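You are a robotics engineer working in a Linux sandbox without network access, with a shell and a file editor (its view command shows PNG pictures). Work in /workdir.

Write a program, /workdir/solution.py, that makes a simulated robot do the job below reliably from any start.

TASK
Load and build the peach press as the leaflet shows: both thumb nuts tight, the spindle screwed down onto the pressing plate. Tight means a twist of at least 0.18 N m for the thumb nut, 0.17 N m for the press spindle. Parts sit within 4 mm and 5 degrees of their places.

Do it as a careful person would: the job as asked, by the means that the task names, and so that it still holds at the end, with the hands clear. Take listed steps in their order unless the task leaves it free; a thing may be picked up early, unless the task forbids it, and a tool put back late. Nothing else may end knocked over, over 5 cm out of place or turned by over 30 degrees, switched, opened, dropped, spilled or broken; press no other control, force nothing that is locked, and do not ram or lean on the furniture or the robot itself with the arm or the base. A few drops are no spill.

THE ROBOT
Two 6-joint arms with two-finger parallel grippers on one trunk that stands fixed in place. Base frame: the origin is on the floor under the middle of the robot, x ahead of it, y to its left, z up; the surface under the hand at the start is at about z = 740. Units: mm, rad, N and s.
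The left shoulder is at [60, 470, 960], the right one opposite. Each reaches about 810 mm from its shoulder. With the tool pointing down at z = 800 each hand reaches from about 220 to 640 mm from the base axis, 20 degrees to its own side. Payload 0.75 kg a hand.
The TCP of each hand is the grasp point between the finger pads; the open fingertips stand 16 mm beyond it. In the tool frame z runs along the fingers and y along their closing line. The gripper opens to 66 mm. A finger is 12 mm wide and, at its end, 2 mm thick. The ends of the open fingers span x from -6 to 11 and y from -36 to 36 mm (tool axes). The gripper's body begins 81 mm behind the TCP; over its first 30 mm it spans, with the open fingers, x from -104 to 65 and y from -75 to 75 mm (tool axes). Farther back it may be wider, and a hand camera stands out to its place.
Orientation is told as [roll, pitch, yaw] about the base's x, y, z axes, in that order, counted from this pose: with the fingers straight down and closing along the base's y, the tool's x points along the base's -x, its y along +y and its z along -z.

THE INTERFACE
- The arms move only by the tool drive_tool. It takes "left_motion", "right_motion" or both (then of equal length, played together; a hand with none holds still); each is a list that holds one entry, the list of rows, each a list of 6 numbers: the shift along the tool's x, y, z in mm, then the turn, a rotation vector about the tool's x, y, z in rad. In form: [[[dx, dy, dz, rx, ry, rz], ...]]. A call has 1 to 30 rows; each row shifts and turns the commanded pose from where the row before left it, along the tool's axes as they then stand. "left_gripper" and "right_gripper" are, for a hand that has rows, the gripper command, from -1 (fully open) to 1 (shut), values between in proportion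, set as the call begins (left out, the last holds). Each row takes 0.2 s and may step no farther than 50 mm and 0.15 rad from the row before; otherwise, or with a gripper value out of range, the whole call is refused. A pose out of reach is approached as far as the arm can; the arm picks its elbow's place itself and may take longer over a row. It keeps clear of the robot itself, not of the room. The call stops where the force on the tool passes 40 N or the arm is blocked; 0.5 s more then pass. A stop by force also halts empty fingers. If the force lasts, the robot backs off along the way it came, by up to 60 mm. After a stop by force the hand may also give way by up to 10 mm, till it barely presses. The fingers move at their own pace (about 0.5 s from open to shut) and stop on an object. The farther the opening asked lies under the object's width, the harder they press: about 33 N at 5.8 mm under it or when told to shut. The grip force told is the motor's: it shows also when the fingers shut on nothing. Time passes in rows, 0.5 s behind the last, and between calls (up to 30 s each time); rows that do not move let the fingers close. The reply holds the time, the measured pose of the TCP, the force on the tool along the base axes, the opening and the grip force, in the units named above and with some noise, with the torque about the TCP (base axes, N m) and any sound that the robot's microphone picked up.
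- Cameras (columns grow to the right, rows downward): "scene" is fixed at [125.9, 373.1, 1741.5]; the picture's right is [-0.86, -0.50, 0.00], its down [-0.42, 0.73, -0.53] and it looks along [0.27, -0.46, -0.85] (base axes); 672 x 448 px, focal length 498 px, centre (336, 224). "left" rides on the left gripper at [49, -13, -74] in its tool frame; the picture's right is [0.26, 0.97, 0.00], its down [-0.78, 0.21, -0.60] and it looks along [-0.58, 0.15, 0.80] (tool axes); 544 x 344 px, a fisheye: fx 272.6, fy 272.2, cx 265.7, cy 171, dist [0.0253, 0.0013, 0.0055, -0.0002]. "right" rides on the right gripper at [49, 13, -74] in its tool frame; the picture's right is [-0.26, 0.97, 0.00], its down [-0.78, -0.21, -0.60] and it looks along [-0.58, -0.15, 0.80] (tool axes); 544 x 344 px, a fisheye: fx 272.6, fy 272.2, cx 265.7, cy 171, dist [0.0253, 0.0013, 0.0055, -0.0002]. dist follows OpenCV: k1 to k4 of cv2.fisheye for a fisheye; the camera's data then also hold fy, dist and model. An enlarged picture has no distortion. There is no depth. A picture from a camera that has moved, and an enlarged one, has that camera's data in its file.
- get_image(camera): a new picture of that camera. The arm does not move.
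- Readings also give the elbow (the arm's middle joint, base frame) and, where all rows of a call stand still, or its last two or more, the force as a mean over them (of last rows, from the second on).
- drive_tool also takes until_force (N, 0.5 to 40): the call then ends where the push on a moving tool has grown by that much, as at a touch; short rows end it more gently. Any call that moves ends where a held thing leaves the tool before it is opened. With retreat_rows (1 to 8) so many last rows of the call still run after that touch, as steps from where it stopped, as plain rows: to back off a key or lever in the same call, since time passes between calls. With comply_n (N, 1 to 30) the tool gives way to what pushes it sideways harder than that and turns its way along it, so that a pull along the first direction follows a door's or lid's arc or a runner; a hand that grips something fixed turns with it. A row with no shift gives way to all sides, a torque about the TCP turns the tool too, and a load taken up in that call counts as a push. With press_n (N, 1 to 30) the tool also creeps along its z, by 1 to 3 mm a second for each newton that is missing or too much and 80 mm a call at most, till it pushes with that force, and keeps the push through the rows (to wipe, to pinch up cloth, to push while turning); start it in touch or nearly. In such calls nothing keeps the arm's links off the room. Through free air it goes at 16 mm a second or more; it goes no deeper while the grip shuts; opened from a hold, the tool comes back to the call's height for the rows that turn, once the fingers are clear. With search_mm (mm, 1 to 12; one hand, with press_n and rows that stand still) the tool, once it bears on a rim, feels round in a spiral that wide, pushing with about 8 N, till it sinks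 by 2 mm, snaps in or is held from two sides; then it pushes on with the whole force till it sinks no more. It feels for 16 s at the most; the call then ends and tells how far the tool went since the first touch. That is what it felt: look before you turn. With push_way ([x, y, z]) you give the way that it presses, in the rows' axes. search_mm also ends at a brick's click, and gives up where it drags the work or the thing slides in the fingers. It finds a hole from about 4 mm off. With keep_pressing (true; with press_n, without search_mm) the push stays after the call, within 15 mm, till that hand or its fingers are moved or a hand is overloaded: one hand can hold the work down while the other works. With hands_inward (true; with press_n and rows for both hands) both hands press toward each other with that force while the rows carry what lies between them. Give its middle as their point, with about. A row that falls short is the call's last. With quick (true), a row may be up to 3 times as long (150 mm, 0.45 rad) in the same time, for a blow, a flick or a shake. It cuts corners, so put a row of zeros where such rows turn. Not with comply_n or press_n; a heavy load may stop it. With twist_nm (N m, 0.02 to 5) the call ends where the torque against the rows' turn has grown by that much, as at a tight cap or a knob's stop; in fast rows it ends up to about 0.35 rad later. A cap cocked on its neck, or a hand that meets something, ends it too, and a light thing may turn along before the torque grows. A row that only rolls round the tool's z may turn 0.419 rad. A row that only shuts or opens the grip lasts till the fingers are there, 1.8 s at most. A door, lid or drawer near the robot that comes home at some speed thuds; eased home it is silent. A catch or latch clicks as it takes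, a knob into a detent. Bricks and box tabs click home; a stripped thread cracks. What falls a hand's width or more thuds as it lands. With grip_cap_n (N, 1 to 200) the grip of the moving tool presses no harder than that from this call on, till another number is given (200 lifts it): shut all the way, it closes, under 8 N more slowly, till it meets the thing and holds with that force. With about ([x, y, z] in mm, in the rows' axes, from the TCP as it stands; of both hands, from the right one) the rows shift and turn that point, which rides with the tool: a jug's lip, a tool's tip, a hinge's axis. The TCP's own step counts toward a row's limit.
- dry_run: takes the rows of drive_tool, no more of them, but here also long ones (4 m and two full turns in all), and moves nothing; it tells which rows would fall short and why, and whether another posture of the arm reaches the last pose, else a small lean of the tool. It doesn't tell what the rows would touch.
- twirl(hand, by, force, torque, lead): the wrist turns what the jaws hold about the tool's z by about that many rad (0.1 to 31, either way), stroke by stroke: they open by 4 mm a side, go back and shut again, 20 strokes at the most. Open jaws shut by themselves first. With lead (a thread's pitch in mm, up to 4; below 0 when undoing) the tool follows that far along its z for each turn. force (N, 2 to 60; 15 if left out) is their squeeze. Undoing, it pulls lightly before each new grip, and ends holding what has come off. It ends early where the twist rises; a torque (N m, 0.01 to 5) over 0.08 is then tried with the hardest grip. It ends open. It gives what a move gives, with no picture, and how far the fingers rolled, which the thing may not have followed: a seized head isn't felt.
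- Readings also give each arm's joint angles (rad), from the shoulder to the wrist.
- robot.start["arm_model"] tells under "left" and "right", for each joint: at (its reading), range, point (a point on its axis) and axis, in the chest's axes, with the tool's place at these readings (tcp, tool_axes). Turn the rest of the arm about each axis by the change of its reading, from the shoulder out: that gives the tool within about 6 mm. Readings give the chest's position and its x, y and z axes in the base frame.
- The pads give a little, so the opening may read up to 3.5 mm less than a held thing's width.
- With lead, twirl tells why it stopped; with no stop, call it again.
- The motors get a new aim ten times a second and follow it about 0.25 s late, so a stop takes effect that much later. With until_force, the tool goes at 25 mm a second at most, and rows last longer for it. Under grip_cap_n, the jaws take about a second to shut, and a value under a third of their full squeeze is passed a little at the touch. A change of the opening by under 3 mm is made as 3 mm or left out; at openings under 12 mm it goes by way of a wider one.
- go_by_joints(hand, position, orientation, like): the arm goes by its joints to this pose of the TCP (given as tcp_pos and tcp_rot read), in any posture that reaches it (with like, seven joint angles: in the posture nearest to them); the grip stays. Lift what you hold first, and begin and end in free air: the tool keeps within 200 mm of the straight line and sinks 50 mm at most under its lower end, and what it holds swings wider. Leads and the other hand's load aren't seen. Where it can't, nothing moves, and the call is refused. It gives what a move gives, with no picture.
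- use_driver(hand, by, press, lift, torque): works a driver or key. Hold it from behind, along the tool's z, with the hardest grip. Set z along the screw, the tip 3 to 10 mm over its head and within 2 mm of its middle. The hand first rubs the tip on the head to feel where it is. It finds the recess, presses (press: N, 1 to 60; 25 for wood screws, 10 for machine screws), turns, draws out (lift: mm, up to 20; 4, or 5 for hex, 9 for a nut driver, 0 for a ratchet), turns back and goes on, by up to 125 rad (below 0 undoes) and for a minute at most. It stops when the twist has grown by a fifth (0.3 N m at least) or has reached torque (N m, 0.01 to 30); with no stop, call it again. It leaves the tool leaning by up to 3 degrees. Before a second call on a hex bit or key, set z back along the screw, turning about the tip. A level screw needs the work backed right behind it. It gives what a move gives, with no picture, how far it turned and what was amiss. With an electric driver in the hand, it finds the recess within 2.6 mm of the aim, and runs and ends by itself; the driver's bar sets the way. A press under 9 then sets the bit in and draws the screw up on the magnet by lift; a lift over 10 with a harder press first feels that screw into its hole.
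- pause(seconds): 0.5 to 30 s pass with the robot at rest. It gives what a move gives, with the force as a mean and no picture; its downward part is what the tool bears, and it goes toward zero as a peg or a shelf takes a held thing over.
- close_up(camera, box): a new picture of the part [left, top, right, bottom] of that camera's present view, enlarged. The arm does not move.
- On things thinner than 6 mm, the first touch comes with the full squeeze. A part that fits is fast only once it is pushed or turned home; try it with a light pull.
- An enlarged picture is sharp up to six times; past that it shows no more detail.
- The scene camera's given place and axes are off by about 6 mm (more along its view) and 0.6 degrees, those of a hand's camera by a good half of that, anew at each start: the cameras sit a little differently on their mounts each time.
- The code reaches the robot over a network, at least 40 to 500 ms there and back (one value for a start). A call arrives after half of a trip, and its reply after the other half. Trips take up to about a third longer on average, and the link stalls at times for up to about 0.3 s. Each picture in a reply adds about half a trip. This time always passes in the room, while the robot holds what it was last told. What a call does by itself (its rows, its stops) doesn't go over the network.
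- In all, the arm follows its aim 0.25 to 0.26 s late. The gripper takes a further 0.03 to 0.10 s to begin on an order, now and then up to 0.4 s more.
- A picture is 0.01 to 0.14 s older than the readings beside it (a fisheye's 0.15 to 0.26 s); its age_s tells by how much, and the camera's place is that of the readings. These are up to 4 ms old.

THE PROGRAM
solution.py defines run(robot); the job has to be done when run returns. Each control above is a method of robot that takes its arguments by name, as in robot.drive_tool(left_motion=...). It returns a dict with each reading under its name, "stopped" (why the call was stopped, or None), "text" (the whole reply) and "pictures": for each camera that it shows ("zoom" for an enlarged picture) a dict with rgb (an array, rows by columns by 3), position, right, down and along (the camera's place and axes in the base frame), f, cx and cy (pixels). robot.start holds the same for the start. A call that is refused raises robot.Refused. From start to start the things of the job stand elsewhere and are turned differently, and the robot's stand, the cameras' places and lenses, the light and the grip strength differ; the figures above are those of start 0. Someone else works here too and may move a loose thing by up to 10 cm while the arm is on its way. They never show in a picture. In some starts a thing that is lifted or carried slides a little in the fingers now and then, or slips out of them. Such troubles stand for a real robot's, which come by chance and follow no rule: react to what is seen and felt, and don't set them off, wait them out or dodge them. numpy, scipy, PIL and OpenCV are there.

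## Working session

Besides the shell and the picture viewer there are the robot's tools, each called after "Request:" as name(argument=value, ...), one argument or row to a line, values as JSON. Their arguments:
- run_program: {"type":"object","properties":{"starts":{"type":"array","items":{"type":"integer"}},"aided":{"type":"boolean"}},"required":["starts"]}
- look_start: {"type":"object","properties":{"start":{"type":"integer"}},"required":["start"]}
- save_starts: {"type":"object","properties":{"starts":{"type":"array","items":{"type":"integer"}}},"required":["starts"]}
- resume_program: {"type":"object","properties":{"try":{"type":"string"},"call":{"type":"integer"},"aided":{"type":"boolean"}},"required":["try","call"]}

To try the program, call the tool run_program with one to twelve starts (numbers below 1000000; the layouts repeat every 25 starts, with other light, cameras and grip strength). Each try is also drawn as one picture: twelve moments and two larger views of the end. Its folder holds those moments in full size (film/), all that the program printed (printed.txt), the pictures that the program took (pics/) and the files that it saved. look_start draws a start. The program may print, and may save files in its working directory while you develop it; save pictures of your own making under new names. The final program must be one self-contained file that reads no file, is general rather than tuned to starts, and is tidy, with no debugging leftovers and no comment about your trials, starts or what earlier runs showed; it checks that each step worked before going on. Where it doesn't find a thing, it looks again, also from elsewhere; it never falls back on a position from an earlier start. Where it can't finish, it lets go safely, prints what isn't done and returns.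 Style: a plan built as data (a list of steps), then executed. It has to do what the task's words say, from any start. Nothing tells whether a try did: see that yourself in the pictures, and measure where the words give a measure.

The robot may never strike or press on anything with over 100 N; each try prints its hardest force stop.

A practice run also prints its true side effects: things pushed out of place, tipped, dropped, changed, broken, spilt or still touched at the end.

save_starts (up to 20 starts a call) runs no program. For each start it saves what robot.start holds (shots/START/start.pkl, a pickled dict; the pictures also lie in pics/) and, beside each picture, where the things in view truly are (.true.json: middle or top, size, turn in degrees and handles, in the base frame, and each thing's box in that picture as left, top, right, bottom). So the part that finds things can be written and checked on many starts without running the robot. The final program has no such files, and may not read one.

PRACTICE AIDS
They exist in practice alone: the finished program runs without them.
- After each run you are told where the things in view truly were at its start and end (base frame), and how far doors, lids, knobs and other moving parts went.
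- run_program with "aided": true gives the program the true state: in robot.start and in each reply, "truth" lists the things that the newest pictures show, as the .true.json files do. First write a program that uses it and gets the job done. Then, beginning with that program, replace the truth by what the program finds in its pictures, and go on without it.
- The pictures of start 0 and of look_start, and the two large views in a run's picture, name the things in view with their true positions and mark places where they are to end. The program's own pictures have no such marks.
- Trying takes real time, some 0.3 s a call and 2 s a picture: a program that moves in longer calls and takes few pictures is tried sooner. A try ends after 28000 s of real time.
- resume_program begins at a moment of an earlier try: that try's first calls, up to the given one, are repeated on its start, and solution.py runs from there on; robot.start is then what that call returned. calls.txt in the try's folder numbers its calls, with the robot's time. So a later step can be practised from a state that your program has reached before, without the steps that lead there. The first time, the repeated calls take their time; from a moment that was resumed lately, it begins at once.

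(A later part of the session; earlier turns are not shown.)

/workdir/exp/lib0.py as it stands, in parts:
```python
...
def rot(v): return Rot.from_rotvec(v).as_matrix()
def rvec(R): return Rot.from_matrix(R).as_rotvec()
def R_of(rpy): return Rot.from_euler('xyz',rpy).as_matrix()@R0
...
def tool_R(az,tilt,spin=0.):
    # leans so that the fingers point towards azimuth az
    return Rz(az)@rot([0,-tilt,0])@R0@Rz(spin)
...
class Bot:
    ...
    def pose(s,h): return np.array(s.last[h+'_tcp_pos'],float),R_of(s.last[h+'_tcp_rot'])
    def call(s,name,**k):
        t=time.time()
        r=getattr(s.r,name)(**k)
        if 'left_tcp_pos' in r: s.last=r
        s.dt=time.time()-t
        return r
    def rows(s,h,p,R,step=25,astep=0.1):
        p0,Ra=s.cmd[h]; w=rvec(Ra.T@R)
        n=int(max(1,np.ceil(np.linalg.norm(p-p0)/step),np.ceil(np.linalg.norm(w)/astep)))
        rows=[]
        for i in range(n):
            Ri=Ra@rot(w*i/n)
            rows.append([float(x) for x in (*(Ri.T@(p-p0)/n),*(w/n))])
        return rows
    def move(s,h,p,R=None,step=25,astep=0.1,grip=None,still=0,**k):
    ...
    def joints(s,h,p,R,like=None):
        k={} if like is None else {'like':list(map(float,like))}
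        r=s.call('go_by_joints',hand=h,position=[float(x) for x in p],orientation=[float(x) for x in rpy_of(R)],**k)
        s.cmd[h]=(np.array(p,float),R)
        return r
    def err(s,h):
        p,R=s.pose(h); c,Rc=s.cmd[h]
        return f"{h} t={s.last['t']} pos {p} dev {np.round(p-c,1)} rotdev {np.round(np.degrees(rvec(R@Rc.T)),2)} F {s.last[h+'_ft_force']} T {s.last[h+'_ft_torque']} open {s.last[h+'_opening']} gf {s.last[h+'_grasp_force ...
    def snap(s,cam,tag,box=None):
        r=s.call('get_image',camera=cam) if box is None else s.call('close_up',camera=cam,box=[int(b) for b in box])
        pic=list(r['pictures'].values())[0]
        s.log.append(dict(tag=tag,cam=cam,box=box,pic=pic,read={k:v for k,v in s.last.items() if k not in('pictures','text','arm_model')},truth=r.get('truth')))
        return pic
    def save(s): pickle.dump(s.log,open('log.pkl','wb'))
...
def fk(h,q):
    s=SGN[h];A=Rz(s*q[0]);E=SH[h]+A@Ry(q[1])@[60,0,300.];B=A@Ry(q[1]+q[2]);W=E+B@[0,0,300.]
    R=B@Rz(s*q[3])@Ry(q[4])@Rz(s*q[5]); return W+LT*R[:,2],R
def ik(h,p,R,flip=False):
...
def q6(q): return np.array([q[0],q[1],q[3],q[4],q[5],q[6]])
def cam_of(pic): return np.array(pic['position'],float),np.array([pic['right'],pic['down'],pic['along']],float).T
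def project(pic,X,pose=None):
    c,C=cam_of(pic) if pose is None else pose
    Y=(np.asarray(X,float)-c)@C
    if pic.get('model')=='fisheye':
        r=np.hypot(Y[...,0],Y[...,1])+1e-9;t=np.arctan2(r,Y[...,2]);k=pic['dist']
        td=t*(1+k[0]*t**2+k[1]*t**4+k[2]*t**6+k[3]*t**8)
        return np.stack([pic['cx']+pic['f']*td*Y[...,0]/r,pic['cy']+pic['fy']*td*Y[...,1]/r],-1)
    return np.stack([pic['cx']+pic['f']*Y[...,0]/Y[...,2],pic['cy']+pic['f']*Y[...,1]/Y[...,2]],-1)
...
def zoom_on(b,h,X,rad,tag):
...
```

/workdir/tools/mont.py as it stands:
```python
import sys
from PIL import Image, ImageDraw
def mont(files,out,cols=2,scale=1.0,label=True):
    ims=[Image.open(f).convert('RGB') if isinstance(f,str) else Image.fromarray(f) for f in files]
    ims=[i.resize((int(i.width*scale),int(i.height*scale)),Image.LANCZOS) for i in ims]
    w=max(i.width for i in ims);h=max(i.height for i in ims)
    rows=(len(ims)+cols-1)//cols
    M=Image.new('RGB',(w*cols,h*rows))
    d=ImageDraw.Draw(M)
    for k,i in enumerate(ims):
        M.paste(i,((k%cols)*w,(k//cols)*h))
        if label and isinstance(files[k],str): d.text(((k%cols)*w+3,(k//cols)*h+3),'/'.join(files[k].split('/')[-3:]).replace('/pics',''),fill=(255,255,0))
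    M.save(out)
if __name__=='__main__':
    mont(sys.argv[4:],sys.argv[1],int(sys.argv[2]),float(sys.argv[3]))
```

View /workdir/tmp/m.png

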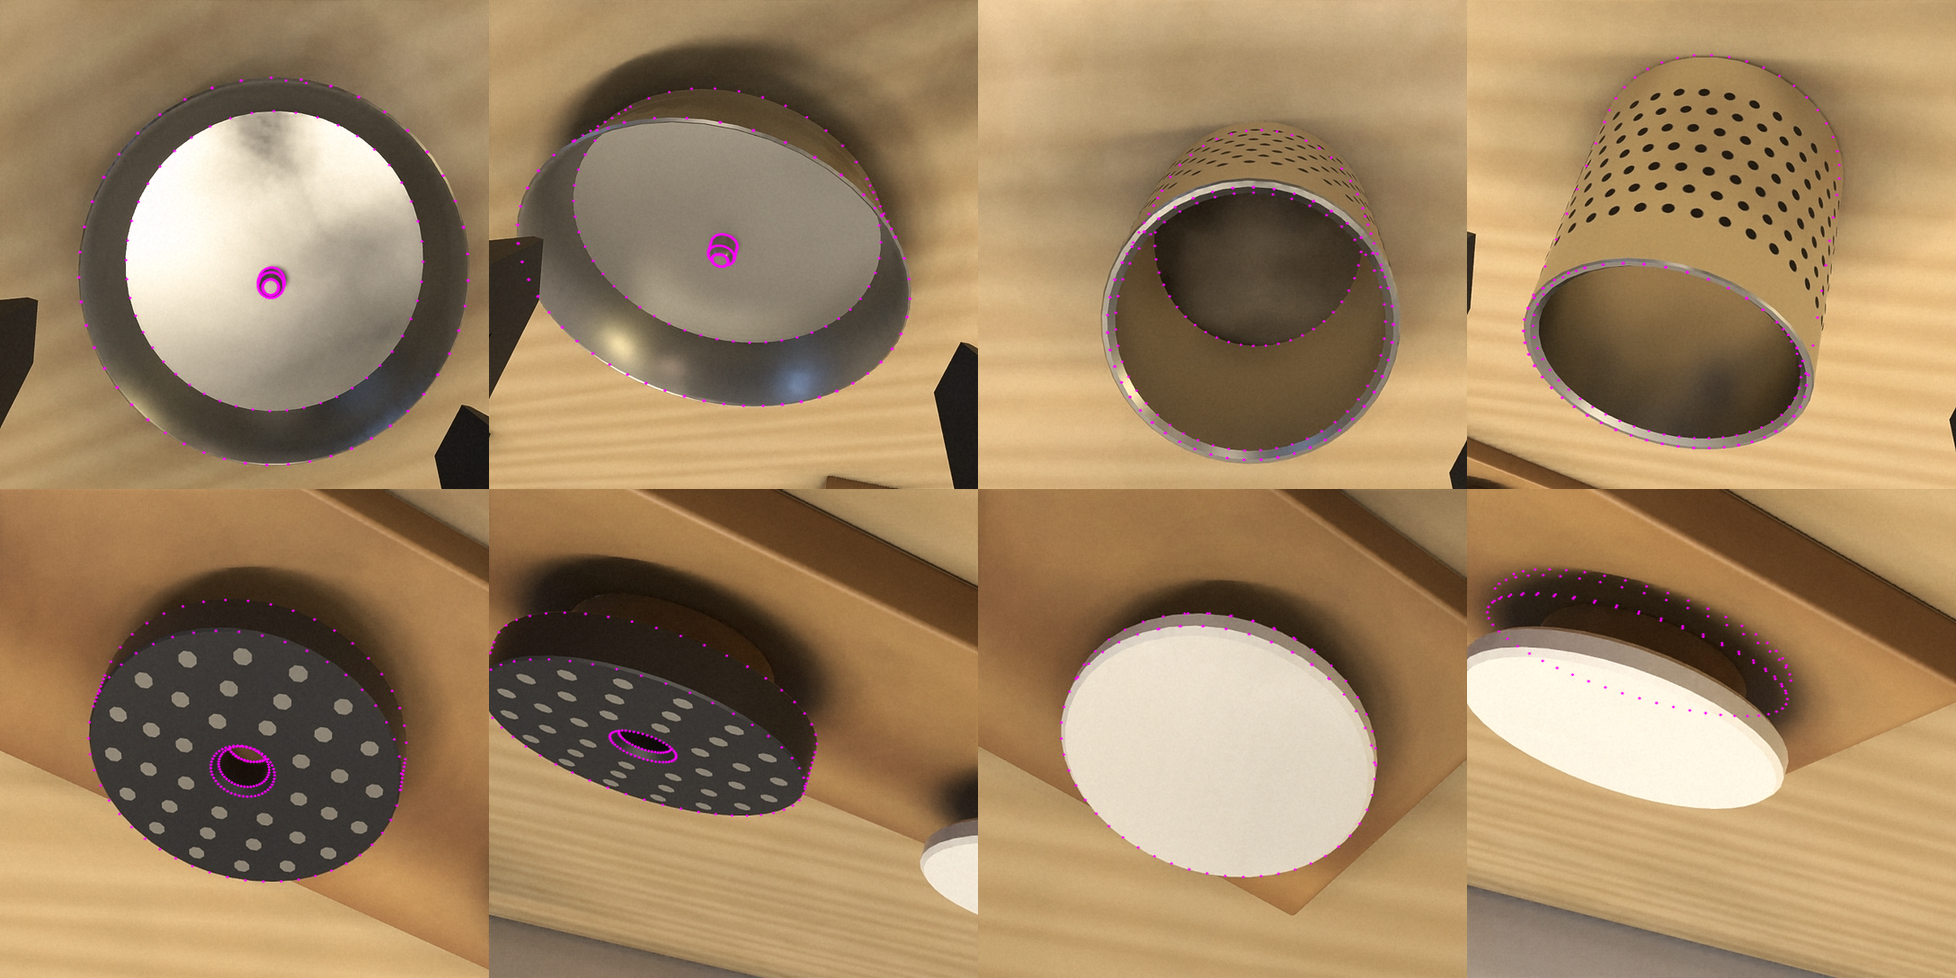

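View /workdir/tmp/m2.png

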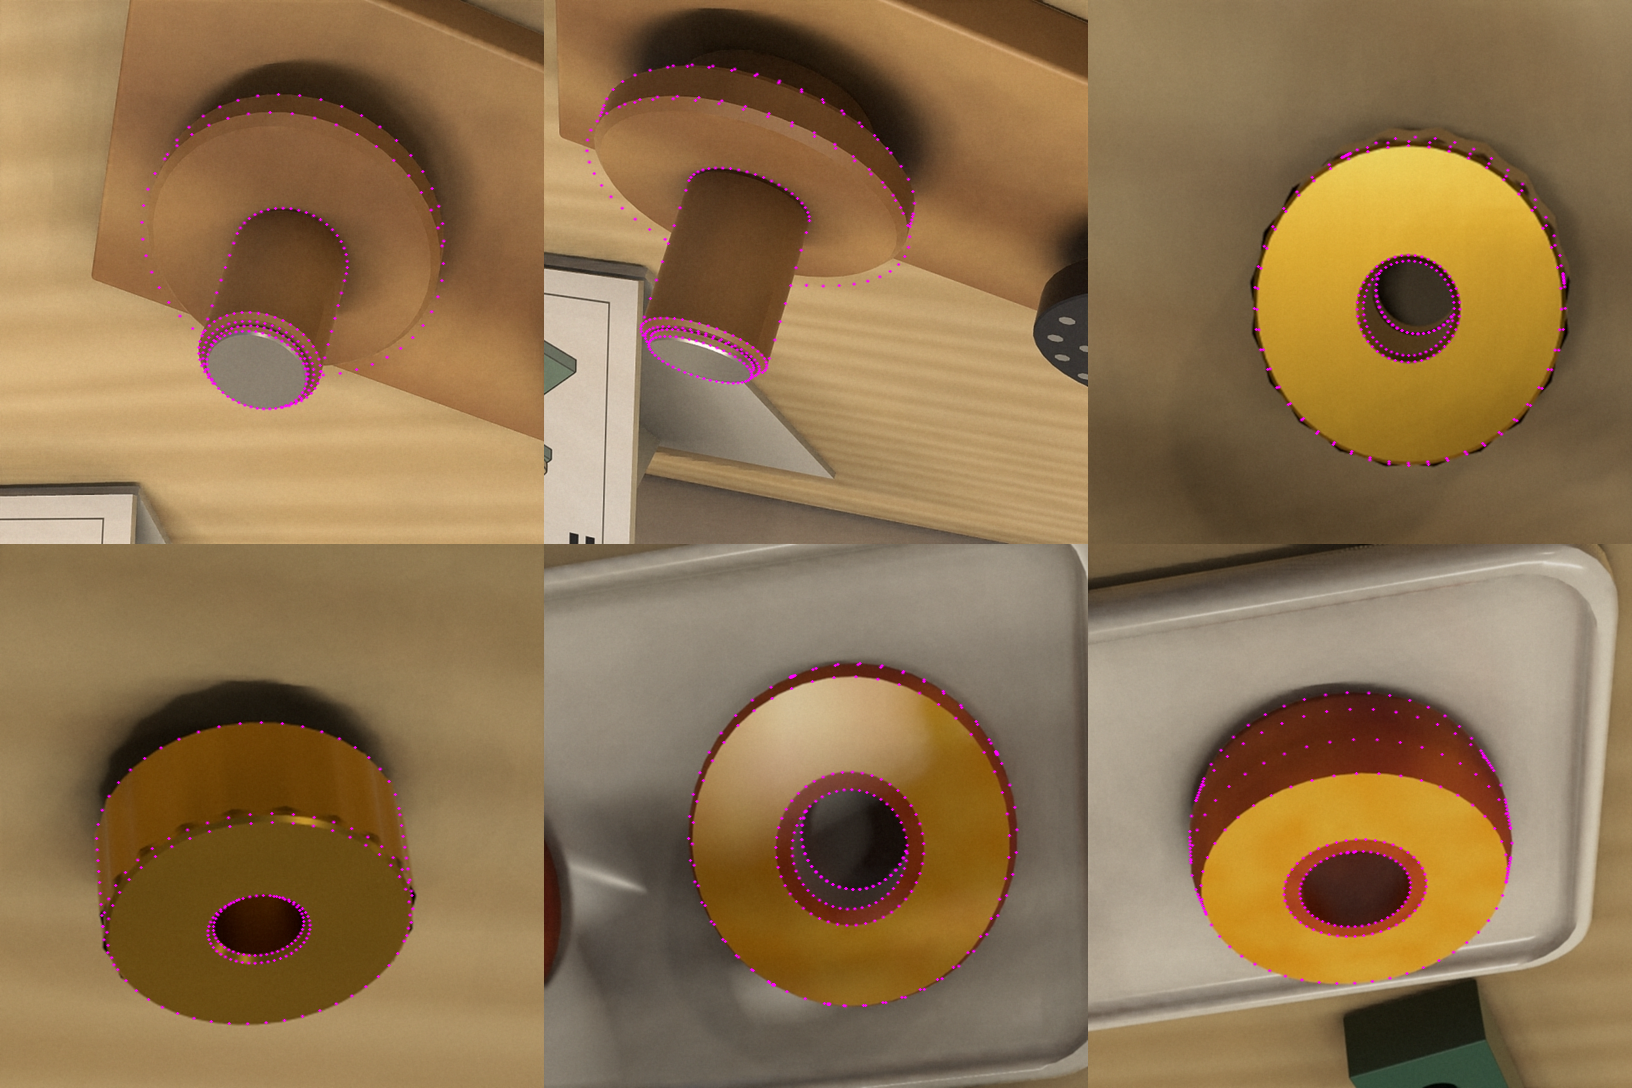

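```bash
cd /workdir && cat > exp/e3.py <<'EOF'
def run(robot):
    b=Bot(robot)
    b.move('left',[250,500,1100],tool_R(0.1,0))
    X=np.array([480,-60,1080.])
    zoom_on(b,'scene',X-[60,55,0],150,'bg')
    az=np.arctan2(.682,.731)
    b.move('right',[400,-300,1120],tool_R(az,0.7))
    b.move('right',X,tool_R(az,np.pi/2))
    for grip,spins in((-1,np.arange(-7,8)*np.pi/8),(1,np.arange(3,-4,-1)*np.pi/4)):
      for s in spins:
        R=tool_R(az,np.pi/2,s)
        b.move('right',X,R,grip=grip,still=3)
        zoom_on(b,'scene',X-[60,55,0],150,'g%d'%grip)
    b.move('right',X,tool_R(az,np.pi/2))
    b.move('right',[400,-300,1120],tool_R(az,0.7))
    b.move('right',[500,-560,1000],tool_R(0,0))
    for g in(-1,-.5,0,.5,1):
        b.move('right',b.cmd['right'][0],grip=g,still=4)
        b.snap('right','fing',[130,40,420,344])
    b.move('right',b.cmd['right'][0],grip=0,still=1)
    # slide test: pinch the near post
    R=tool_R(0.1,0)
    b.move('right',[341,-183,930],R)
    b.move('right',[341,-183,850],R,still=2);print(b.err('right'))
    b.move('right',[341,-183,850],R,grip=1,still=3);print(b.err('right'))
    for k in range(1,9):
        b.move('right',[341,-183-10*k,850],R,step=5);print(b.err('right'))
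    b.move('right',b.pose('right')[0],R,grip=-.5,still=3);print(b.err('right'))
    b.move('right',b.cmd['right'][0]+[0,0,100],R)
    b.snap('scene','end')
    b.save()
EOF
cat exp/lib0.py exp/e3.py > solution.py
```

```text
(no output)
```

Request:
run_program(
  starts=[0],
  aided=true,
)

```text
start 0: the program ran to its end; ended at 125 s after 77 calls; force stops 0; side effects: none; picture: runs/005_start0/film.png
truly, at the start (base frame, mm): press base middle [418.0, -176.0, 811.0], turned 6.0 degrees; juice pan middle [427.0, 89.0, 753.0], turned -103.0 degrees; drain plate middle [681.0, 151.0, 764.0], turned -122.0 degrees; press sleeve middle [486.0, 281.0, 773.0], turned 105.0 degrees; peach ring middle [375.0, -426.0, 752.0], turned -87.0 degrees; divider plate middle [725.0, 224.0, 762.0], turned -122.0 degrees; peach ring middle [379.0, -502.0, 752.0], turned -87.0 degrees; pressing plate middle [636.0, 79.0, 779.0], turned -122.0 degrees; cross bar middle [523.0, -391.0, 752.0], turned 16.0 degrees; thumb nut middle [508.0, -296.0, 748.0], turned 1.0 degrees; press spindle middle [729.0, -533.0, 756.0], turned 26.0 degrees; fruit dish middle [377.0, -464.0, 744.0], turned -87.0 degrees; spindle rest middle [593.0, -490.0, 760.0], turned -95.0 degrees; plate board middle [681.0, 151.0, 750.0], turned -122.0 degrees
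truly, at the end (base frame, mm): press base middle [418.0, -176.0, 811.0], turned 6.0 degrees; juice pan middle [427.0, 89.0, 753.0], turned -103.0 degrees; drain plate middle [681.0, 151.0, 764.0], turned -122.0 degrees; press sleeve middle [486.0, 281.0, 773.0], turned 105.0 degrees; peach ring middle [375.0, -426.0, 752.0], turned -87.0 degrees; divider plate middle [725.0, 224.0, 762.0], turned -122.0 degrees; peach ring middle [379.0, -502.0, 752.0], turned -87.0 degrees; pressing plate middle [636.0, 79.0, 779.0], turned -122.0 degrees; cross bar middle [523.0, -391.0, 752.0], turned 16.0 degrees; thumb nut middle [657.0, -182.0, 748.0], turned 39.0 degrees; thumb nut middle [508.0, -296.0, 748.0], turned 1.0 degrees; press spindle middle [729.0, -533.0, 756.0], turned 26.0 degrees
right t=109.2 pos [ 159.6 -146.8 1061. ] dev [-181.4   36.2  211. ] rotdev [ 31.18  55.1  -11.37] F [7.0, 5.0, 1.2] T [-0.09, 0.1, 0.24] open 33.0 gf 0.0 dt 1.1
right t=111.0 pos [ 159.8 -146.4 1060.7] dev [-181.2   36.6  210.7] rotdev [ 31.5   54.78 -11.24] F [5.8, 5.1, -0.3] T [0.03, 0.1, 0.22] open 0.0 gf 25.9 dt 0.8
right t=112.2 pos [ 154.2 -153.7 1055.8] dev [-186.8   39.3  205.8] rotdev [ 31.54  54.99 -11.38] F [5.0, 5.1, 0.6] T [0.02, 0.18, 0.17] open 0.0 gf 25.6 dt 0.5
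right t=113.3 pos [ 150.1 -161.4 1053.6] dev [-190.9   41.6  203.6] rotdev [ 31.58  54.89 -11.34] F [5.4, 5.5, 0.8] T [0.01, 0.1, 0.01] open 0.0 gf 26.0 dt 0.5
right t=114.6 pos [ 144.8 -169.6 1049.3] dev [-196.2   43.4  199.3] rotdev [ 31.64  54.96 -11.36] F [5.5, 6.1, 0.0] T [0.03, 0.17, 0.11] open 0.0 gf 25.5 dt 0.8
right t=115.8 pos [ 141.1 -178.1 1046.6] dev [-199.9   44.9  196.6] rotdev [ 31.77  54.76 -11.45] F [4.5, 5.2, 0.1] T [0.05, 0.01, -0.07] open 0.0 gf 25.5 dt 0.6
right t=117.0 pos [ 137.1 -185.8 1041.8] dev [-203.9   47.2  191.8] rotdev [ 31.8   54.69 -11.32] F [5.5, 5.2, -0.9] T [0.05, 0.02, -0.09] open 0.0 gf 25.7 dt 0.5
right t=118.2 pos [ 135.2 -194.3 1038.7] dev [-205.8   48.7  188.7] rotdev [ 31.8   54.59 -11.4 ] F [4.7, 5.9, -0.8] T [0.03, -0.09, -0.21] open 0.0 gf 26.2 dt 0.6
right t=119.4 pos [ 131.  -203.6 1034.7] dev [-210.    49.4  184.7] rotdev [ 31.88  54.61 -11.4 ] F [5.1, 5.5, -0.5] T [0.03, -0.07, -0.23] open 0.0 gf 25.6 dt 0.6
right t=120.6 pos [ 126.1 -212.5 1031.1] dev [-214.9   50.5  181.1] rotdev [ 32.02  54.51 -11.41] F [4.4, 5.4, -0.1] T [0.05, -0.16, -0.23] open 0.0 gf 25.4 dt 0.7
right t=123.6 pos [ 143.3 -273.9 1262.4] dev [ 17.2 -61.4 231.3] rotdev [ 32.65  54.46 -11.14] F [-5.4, -1.6, -6.4] T [0.04, -0.12, -0.26] open 50.0 gf 0.0 dt 1.4
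```

```bash
cd /workdir && python3 - <<'EOF'
exec(open('tools/metro.py').read())
L=pickle.load(open('runs/005_start0/log.pkl','rb'))
for l in L: print(l['tag'],l['read']['right_tcp_pos'],np.round(q6(l['read']['right_joint angles']),2),[ (k,v) for k,v in l['read'].items() if not k.startswith(('left_','right_','t','right j','stopped'))])
mont([l['pic']['rgb'] for l in L[1:17]],'tmp/m.png',4,.7)
EOF
```

```text
bg [424.1, -369.4, 1080.9] [ 0.27  0.07  1.41 -0.    1.67  0.27] [("left joints allow a turn about the tool's z of", [2.967, -3.142]), ('chest position', [0.1, -0.1, 960.1]), ('chest axes', [[1.0, 0.0, 0.0], [0.0, 1.0, 0.0], [0.0, 0.0, 1.0]])]
g-1 [447.6, -155.4, 1096.4] [ 0.65 -0.1   2.    1.3   0.1  -3.01] [('chest position', [0.1, -0.1, 960.1]), ('chest axes', [[1.0, 0.0, 0.0], [0.0, 1.0, 0.0], [0.0, 0.0, 1.0]])]
g-1 [447.5, -154.6, 1098.3] [ 0.65 -0.1   2.    1.37  0.1  -2.7 ] [('chest position', [0.1, -0.1, 960.1]), ('chest axes', [[1.0, 0.0, 0.0], [0.0, 1.0, 0.0], [0.0, 0.0, 1.0]])]
g-1 [447.5, -154.4, 1098.5] [ 0.65 -0.1   2.    1.36  0.1  -2.3 ] [('chest position', [0.1, -0.1, 960.1]), ('chest axes', [[1.0, 0.0, 0.0], [0.0, 1.0, 0.0], [0.0, 0.0, 1.0]])]
g-1 [447.7, -154.4, 1098.2] [ 0.65 -0.1   2.    1.33  0.1  -1.87] [('chest position', [0.1, -0.1, 960.1]), ('chest axes', [[1.0, 0.0, 0.0], [0.0, 1.0, 0.0], [0.0, 0.0, 1.0]])]
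g-1 [448.3, -153.9, 1099.4] [ 0.65 -0.1   2.    1.41  0.1  -1.56] [('chest position', [0.1, -0.1, 960.1]), ('chest axes', [[1.0, 0.0, 0.0], [0.0, 1.0, 0.0], [0.0, 0.0, 1.0]])]
g-1 [448.1, -154.4, 1098.2] [ 0.65 -0.1   2.    1.33  0.1  -1.08] [('chest position', [0.1, -0.1, 960.1]), ('chest axes', [[1.0, 0.0, 0.0], [0.0, 1.0, 0.0], [0.0, 0.0, 1.0]])]
g-1 [447.6, -153.3, 1098.4] [ 0.65 -0.1   2.    1.33  0.09 -0.69] [('chest position', [0.1, -0.1, 960.1]), ('chest axes', [[1.0, 0.0, 0.0], [0.0, 1.0, 0.0], [0.0, 0.0, 1.0]])]
g-1 [447.5, -152.9, 1098.5] [ 0.65 -0.1   2.    1.34  0.09 -0.3 ] [('chest position', [0.1, -0.1, 960.1]), ('chest axes', [[1.0, 0.0, 0.0], [0.0, 1.0, 0.0], [0.0, 0.0, 1.0]])]
g-1 [447.5, -152.9, 1098.4] [ 0.65 -0.1   2.    1.32  0.1   0.11] [('chest position', [0.1, -0.1, 960.1]), ('chest axes', [[1.0, 0.0, 0.0], [0.0, 1.0, 0.0], [0.0, 0.0, 1.0]])]
g-1 [448.0, -153.5, 1098.4] [ 0.65 -0.1   2.    1.32  0.1   0.51] [('chest position', [0.1, -0.1, 960.1]), ('chest axes', [[1.0, 0.0, 0.0], [0.0, 1.0, 0.0], [0.0, 0.0, 1.0]])]
g-1 [448.6, -153.1, 1099.5] [ 0.65 -0.1   2.    1.39  0.1   0.83] [('chest position', [0.1, -0.1, 960.1]), ('chest axes', [[1.0, 0.0, 0.0], [0.0, 1.0, 0.0], [0.0, 0.0, 1.0]])]
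g-1 [448.5, -153.0, 1099.0] [ 0.65 -0.1   2.    1.36  0.09  1.25] [('chest position', [0.1, -0.1, 960.1]), ('chest axes', [[1.0, 0.0, 0.0], [0.0, 1.0, 0.0], [0.0, 0.0, 1.0]])]
g-1 [448.5, -153.3, 1098.9] [ 0.65 -0.1   2.    1.37  0.09  1.63] [('chest position', [0.1, -0.1, 960.1]), ('chest axes', [[1.0, 0.0, 0.0], [0.0, 1.0, 0.0], [0.0, 0.0, 1.0]])]
g-1 [448.6, -153.6, 1098.6] [ 0.65 -0.1   2.    1.38  0.1   2.02] [('chest position', [0.1, -0.1, 960.1]), ('chest axes', [[1.0, 0.0, 0.0], [0.0, 1.0, 0.0], [0.0, 0.0, 1.0]])]
g-1 [448.7, -153.7, 1098.5] [ 0.65 -0.1   2.    1.4   0.09  2.39] [('chest position', [0.1, -0.1, 960.1]), ('chest axes', [[1.0, 0.0, 0.0], [0.0, 1.0, 0.0], [0.0, 0.0, 1.0]])]
g1 [448.2, -153.7, 1097.1] [ 0.65 -0.1   2.    1.32  0.09  2.07] [('chest position', [0.1, -0.1, 960.1]), ('chest axes', [[1.0, 0.0, 0.0], [0.0, 1.0, 0.0], [0.0, 0.0, 1.0]])]
g1 [448.4, -153.6, 1098.0] [ 0.65 -0.1   2.    1.37  0.1   1.25] [('chest position', [0.1, -0.1, 960.1]), ('chest axes', [[1.0, 0.0, 0.0], [0.0, 1.0, 0.0], [0.0, 0.0, 1.0]])]
g1 [447.7, -153.0, 1097.3] [ 0.65 -0.1   2.    1.31  0.1   0.52] [('chest position', [0.1, -0.1, 960.1]), ('chest axes', [[1.0, 0.0, 0.0], [0.0, 1.0, 0.0], [0.0, 0.0, 1.0]])]
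g1 [448.1, -153.4, 1097.2] [ 0.65 -0.1   2.    1.26  0.1  -0.22] [('chest position', [0.1, -0.1, 960.1]), ('chest axes', [[1.0, 0.0, 0.0], [0.0, 1.0, 0.0], [0.0, 0.0, 1.0]])]
g1 [448.8, -153.2, 1099.0] [ 0.65 -0.1   2.    1.35  0.1  -1.09] [('chest position', [0.1, -0.1, 960.1]), ('chest axes', [[1.0, 0.0, 0.0], [0.0, 1.0, 0.0], [0.0, 0.0, 1.0]])]
g1 [448.4, -153.5, 1097.5] [ 0.65 -0.1   2.    1.26  0.1  -1.8 ] [('chest position', [0.1, -0.1, 960.1]), ('chest axes', [[1.0, 0.0, 0.0], [0.0, 1.0, 0.0], [0.0, 0.0, 1.0]])]
g1 [448.8, -153.2, 1098.3] [ 0.65 -0.09  2.    1.28  0.1  -2.6 ] [('chest position', [0.1, -0.1, 960.1]), ('chest axes', [[1.0, 0.0, 0.0], [0.0, 1.0, 0.0], [0.0, 0.0, 1.0]])]
fing [206.5, -527.5, 859.3] [-0.52  0.44  2.17  0.11  1.64 -0.38] [('chest position', [0.1, -0.1, 960.1]), ('chest axes', [[1.0, 0.0, 0.0], [0.0, 1.0, 0.0], [0.0, 0.0, 1.0]])]
fing [206.5, -527.5, 859.2] [-0.52  0.44  2.17  0.11  1.64 -0.38] [('chest position', [0.1, -0.1, 960.1]), ('chest axes', [[1.0, 0.0, 0.0], [0.0, 1.0, 0.0], [0.0, 0.0, 1.0]])]
fing [206.6, -527.5, 859.1] [-0.52  0.44  2.17  0.11  1.64 -0.38] [('chest position', [0.1, -0.1, 960.1]), ('chest axes', [[1.0, 0.0, 0.0], [0.0, 1.0, 0.0], [0.0, 0.0, 1.0]])]
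fing [206.6, -527.7, 859.0] [-0.52  0.44  2.17  0.11  1.64 -0.38] [('chest position', [0.1, -0.1, 960.1]), ('chest axes', [[1.0, 0.0, 0.0], [0.0, 1.0, 0.0], [0.0, 0.0, 1.0]])]
fing [206.7, -527.7, 858.9] [-0.52  0.44  2.17  0.11  1.64 -0.37] [('chest position', [0.1, -0.1, 960.1]), ('chest axes', [[1.0, 0.0, 0.0], [0.0, 1.0, 0.0], [0.0, 0.0, 1.0]])]
end [143.8, -274.3, 1262.5] [ 0.37 -0.34  1.61  1.21  2.19  1.09] [('right hand out of reach, approached as far as the arm can', 'row 1 (row 1: joint 5 at its end (1 is at the shoulder); short by 24.0 mm and 0.0 rad)'), ('chest position', [0.1, -0.1, 960.1]), ('chest axes', [[1.0, 0.0, 0.0], [0.0, 1.0, 0.0], [0.0, 0.0, 1.0]])]
```

View /workdir/tmp/m.png

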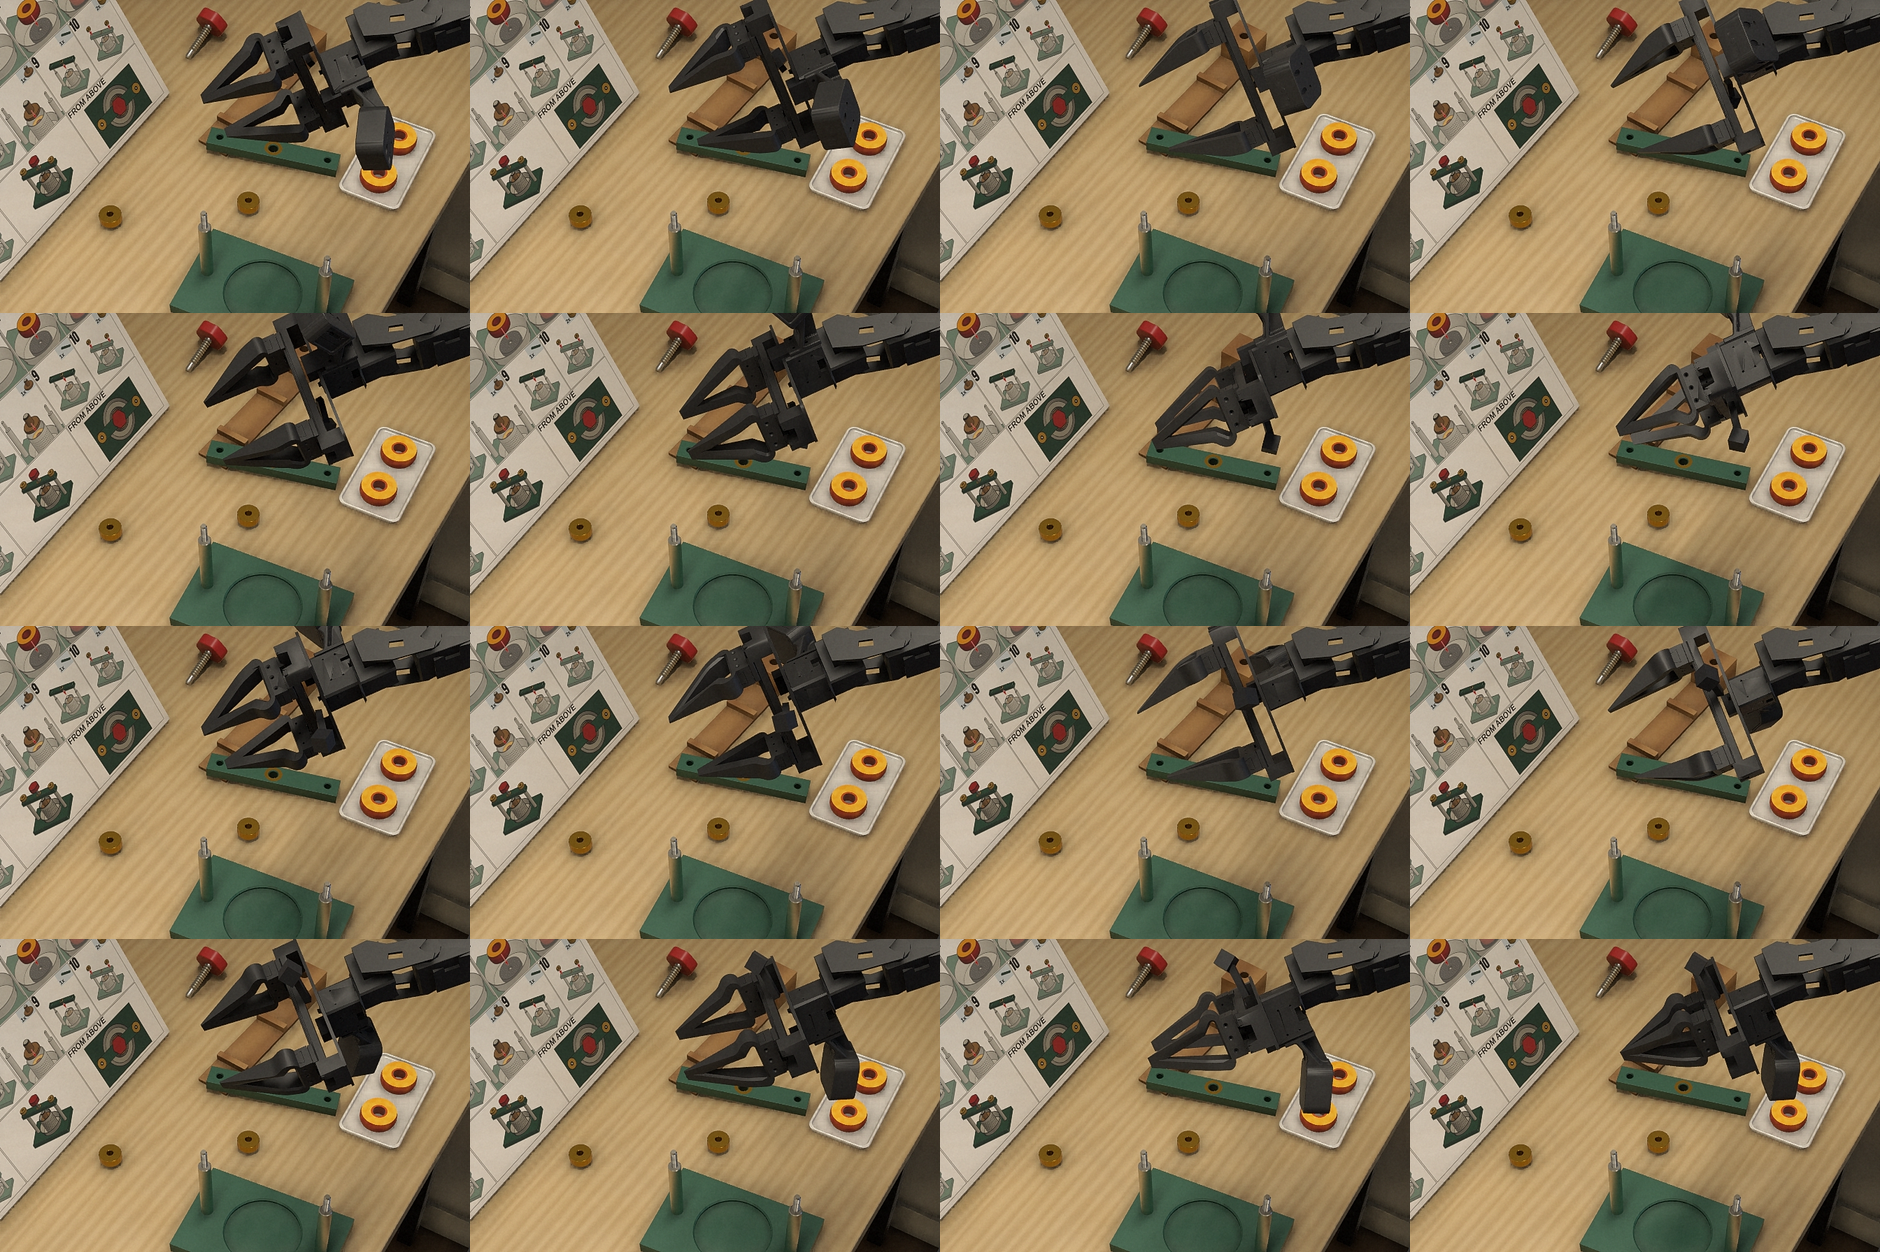

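```bash
cd /workdir && cat > /tmp/t.py <<'EOF'
exec(open('tools/metro.py').read())
L=pickle.load(open('runs/005_start0/log.pkl','rb'))
bg=cv2.GaussianBlur(L[0]['pic']['rgb'].astype('f4'),(0,0),1)
def sil_(l):
    im=cv2.GaussianBlur(l['pic']['rgb'].astype('f4'),(0,0),.8)
    sat=(im.max(2)-im.min(2))
    return ((im.max(2)<115)&(sat<16))|(bg.max(2)<50)
from scipy.optimize import minimize
def hull(ls,d,step=2.5):
    gx,gy,gz=np.arange(-130,90,step),np.arange(-90,90.1,step),np.arange(-230,30,step)
    G=np.stack(np.meshgrid(gx,gy,gz,indexing='ij'),-1).reshape(-1,3);idx=np.arange(len(G))
    for l,S in ls:
        c,C=cam_of(l['pic']);ps=(c+[2.7,-5.5,-.4],rot(np.radians([.25,.21,-.05]))@C)
        p=np.array(l['read']['right_tcp_pos'])+d[:3];R=rot(np.radians(d[3:]))@R_of(l['read']['right_tcp_rot'])
        uv=np.round(project(l['pic'],p+G[idx]@R.T,ps)).astype(int);ins=(uv[:,0]>=0)&(uv[:,0]<672)&(uv[:,1]>=0)&(uv[:,1]<448)
        keep=~ins;keep[ins]=S[uv[ins,1],uv[ins,0]];idx=idx[keep]
    return G[idx]
A=[(l,sil_(l)) for l in L[1:16]];B=[(l,sil_(l)) for l in L[16:23]]
d=np.array([-1,-1,1,-1.6,-1.1,1.3])
def sc(d):
    H=hull(A,d,5);return -np.sum((H[:,2]>-140))
best=sc(d)
for st in (2,1,1):
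    for i in (0,2,3,4,5,0,2):
        for s in(1,-1):
            while True:
                e=d.copy();e[i]+=s*st*(1 if i<3 else .5);v=sc(e)
                if v<best:best,d=v,e
                else:break
print(d,best)
A=[(l,cv2.dilate(S.astype('u1'),np.ones((3,3)))>0) for l,S in A]
H=hull(A,d,2.);np.save('tmp/hull.npy',H)
H2=hull(B,d,2.)
import itertools
ims=[]
def view(H,a,b,name,sel=None,col=None):
    im=np.full((540,500,3),255,'u1');P=H if sel is None else H[sel]
    off={0:(135,2),1:(120,2),2:(235,2)}
    for v in range(-240,140,20):
        cv2.line(im,((v+off[a][0])*2,0),((v+off[a][0])*2,540),(255,200,200) if v else (255,0,0));cv2.line(im,(0,(v+off[b][0])*2),(500,(v+off[b][0])*2),(255,200,200) if v else (255,0,0))
    for p in np.unique(P[:,[a,b]],axis=0):
        u,v=int((p[0]+off[a][0])*2),int((p[1]+off[b][0])*2);im[v-2:v+2,u-2:u+2]=im[v-2:v+2,u-2:u+2]//3
    cv2.putText(im,name,(5,20),0,.6,(0,0,255),2);ims.append(im)
view(H,0,2,'x-z');view(H,1,2,'y-z');view(H2,1,2,'y-z shut')
for z0,z1 in((-66,20),(-82,-66),(-100,-82),(-125,-100),(-170,-125)):view(H,0,1,f'x-y {z0}..{z1}',(H[:,2]>=z0)&(H[:,2]<z1))
mont(ims,'tmp/m.png',4,.9)
mont([l['pic']['rgb'] for l in L[23:28]],'tmp/m2.png',3,1)
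EOF
time python3 /tmp/t.py
```

```text
[-10.   -1.    3.   -1.6  -1.1   1.8] -2211
real	0m8.102s
user	0m10.552s
sys	0m0.716s
```

View /workdir/tmp/m.png

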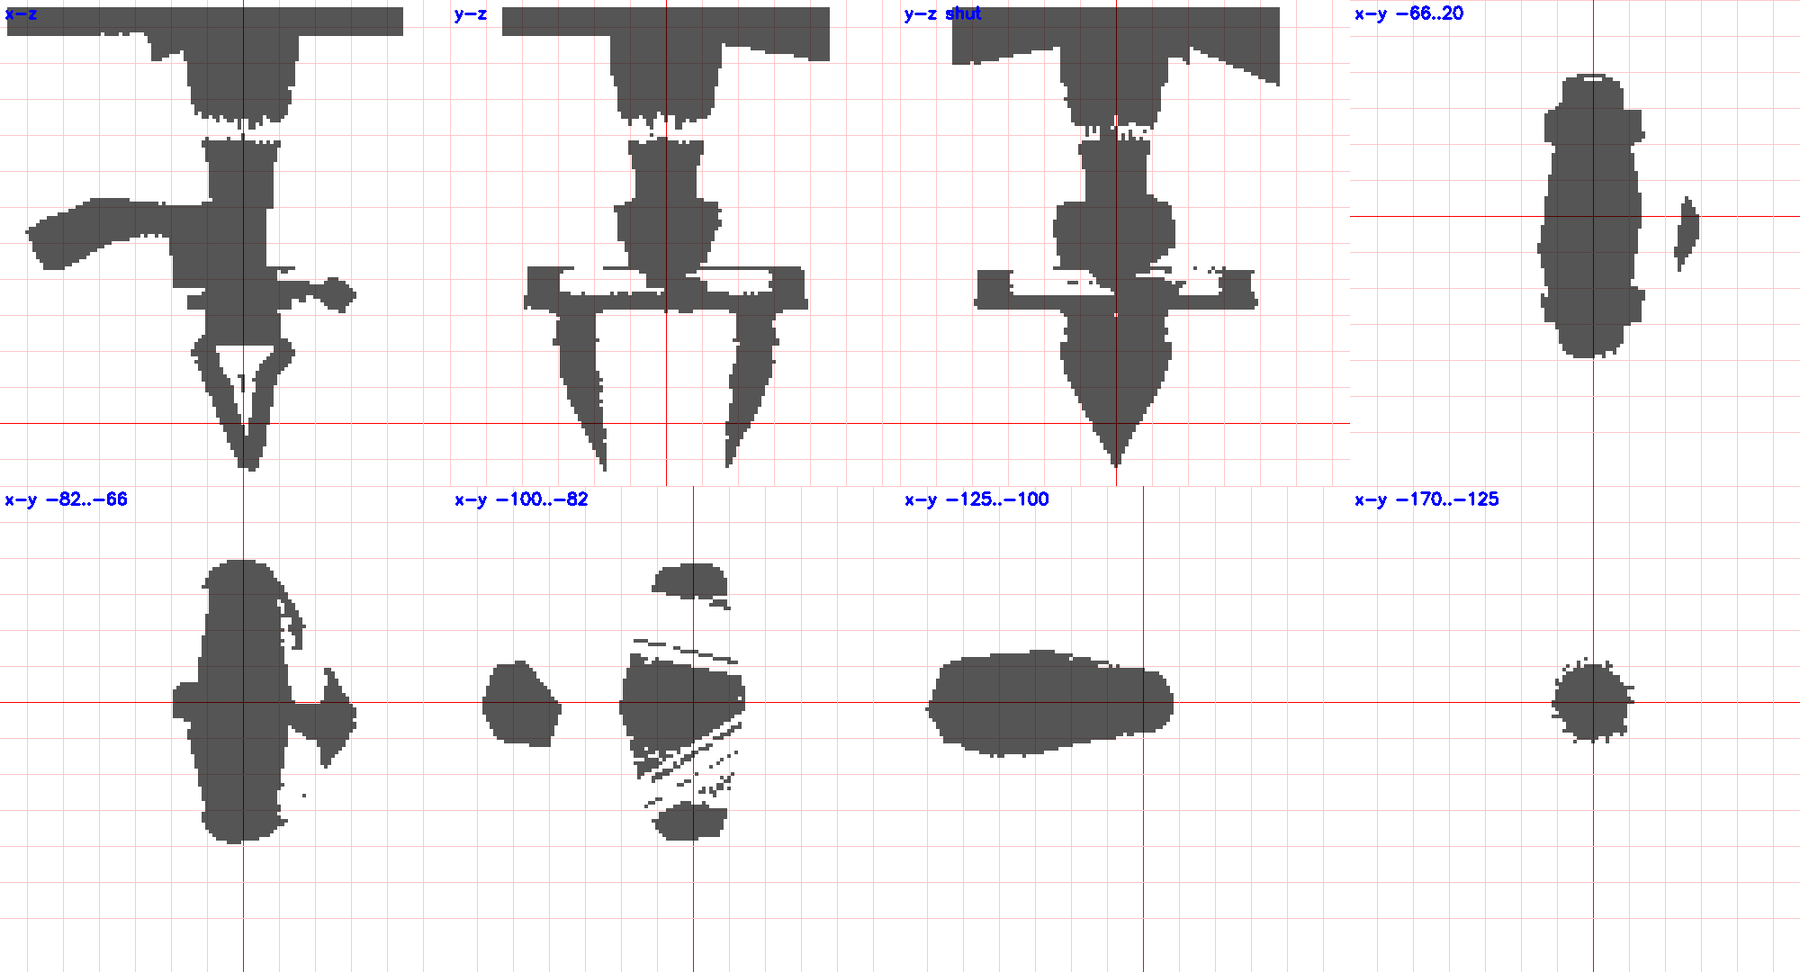

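```bash
cd /workdir
cat >> exp/lib0.py <<'EOF'
def jmove(b,h,q1,step=25,astep=0.1,still=0,grip=None,**k):
    q0=ik(h,*b.cmd[h]);pa,Ra=b.cmd[h];pb,Rb=fk(h,q1)
    n=int(max(1,np.ceil(np.linalg.norm(pb-pa)/step*1.2),np.ceil(np.abs(q1-q0).sum()/astep/1.5),np.ceil(np.linalg.norm(rvec(Ra.T@Rb))/astep*1.2)));rows=[]
    for i in range(1,n+1):
        p,R=fk(h,q0+(q1-q0)*i/n);rows.append([float(x) for x in(*(Ra.T@(p-pa)),*rvec(Ra.T@R))]);pa,Ra=p,R
    rows+=[[0.]*6]*still
    for i in range(0,len(rows),30):
        a={h+'_motion':[rows[i:i+30]]}
        if grip is not None:a[h+'_gripper']=grip
        r=b.call('drive_tool',**a,**k)
        if r['stopped'] or any('reach' in x for x in r): print('STOP',r['stopped'],[x for x in r if 'reach' in x])
    b.cmd[h]=(pb,Rb);return r
EOF
cat > exp/e4.py <<'EOF'
def run(robot):
    b=Bot(robot);h='right'
    b.move('left',[250,500,1100],tool_R(0.1,0))
    rec=[]
    def note(tag): rec.append(dict(tag=tag,t=b.last['t'],qc=ik(h,*b.cmd[h]),qm=ik(h,*b.pose(h)),F=b.last[h+'_ft_force'],T=b.last[h+'_ft_torque']))
    for P in ([540,-400,900],[380,-520,880]):
        b.joints(h,P,tool_R(0.1,0));q=ik(h,*b.cmd[h]);note('go')
        amp=np.array([1,2.5,1.5,1,1,1])*np.pi/180
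        for f in list(np.linspace(0,1,6))[1:]+list(np.linspace(1,-1,17))[1:]+list(np.linspace(-1,1,17))[1:]:
            jmove(b,h,q+amp*f,still=0);note('step')
            if abs(f)==1:
                for i in range(4): b.call('pause',seconds=1);note('pause')
    pickle.dump(rec,open('rec.pkl','wb'))
    R=tool_R(0.1,0)
    b.move('right',[380,-520,960],R,grip=0)
    b.move('right',[341,-183,960],R)
    b.move('right',[341,-183,850],R,still=2);print(b.err('right'))
    b.move('right',[341,-183,850],R,grip=1,still=3);print(b.err('right'))
    for k in range(1,9):
        b.move('right',[341+3*k,-183+10*k,850],R,step=5);print(b.err('right'))
    b.move('right',b.pose('right')[0],R,grip=-.5,still=3);print(b.err('right'))
    b.move('right',b.cmd['right'][0]+[0,0,100],R)
    b.snap('scene','end')
    b.move('right',[520,-600,900],tool_R(0,0))
    for g in(-1,-.5,0,.5,1):
        b.move('right',b.cmd['right'][0],grip=g,still=4)
        b.snap('right','fing',[130,40,420,344])
        b.snap('right','fing0')
    b.save()
EOF
cat exp/lib0.py exp/e4.py > solution.py
```

```text
(no output)
```

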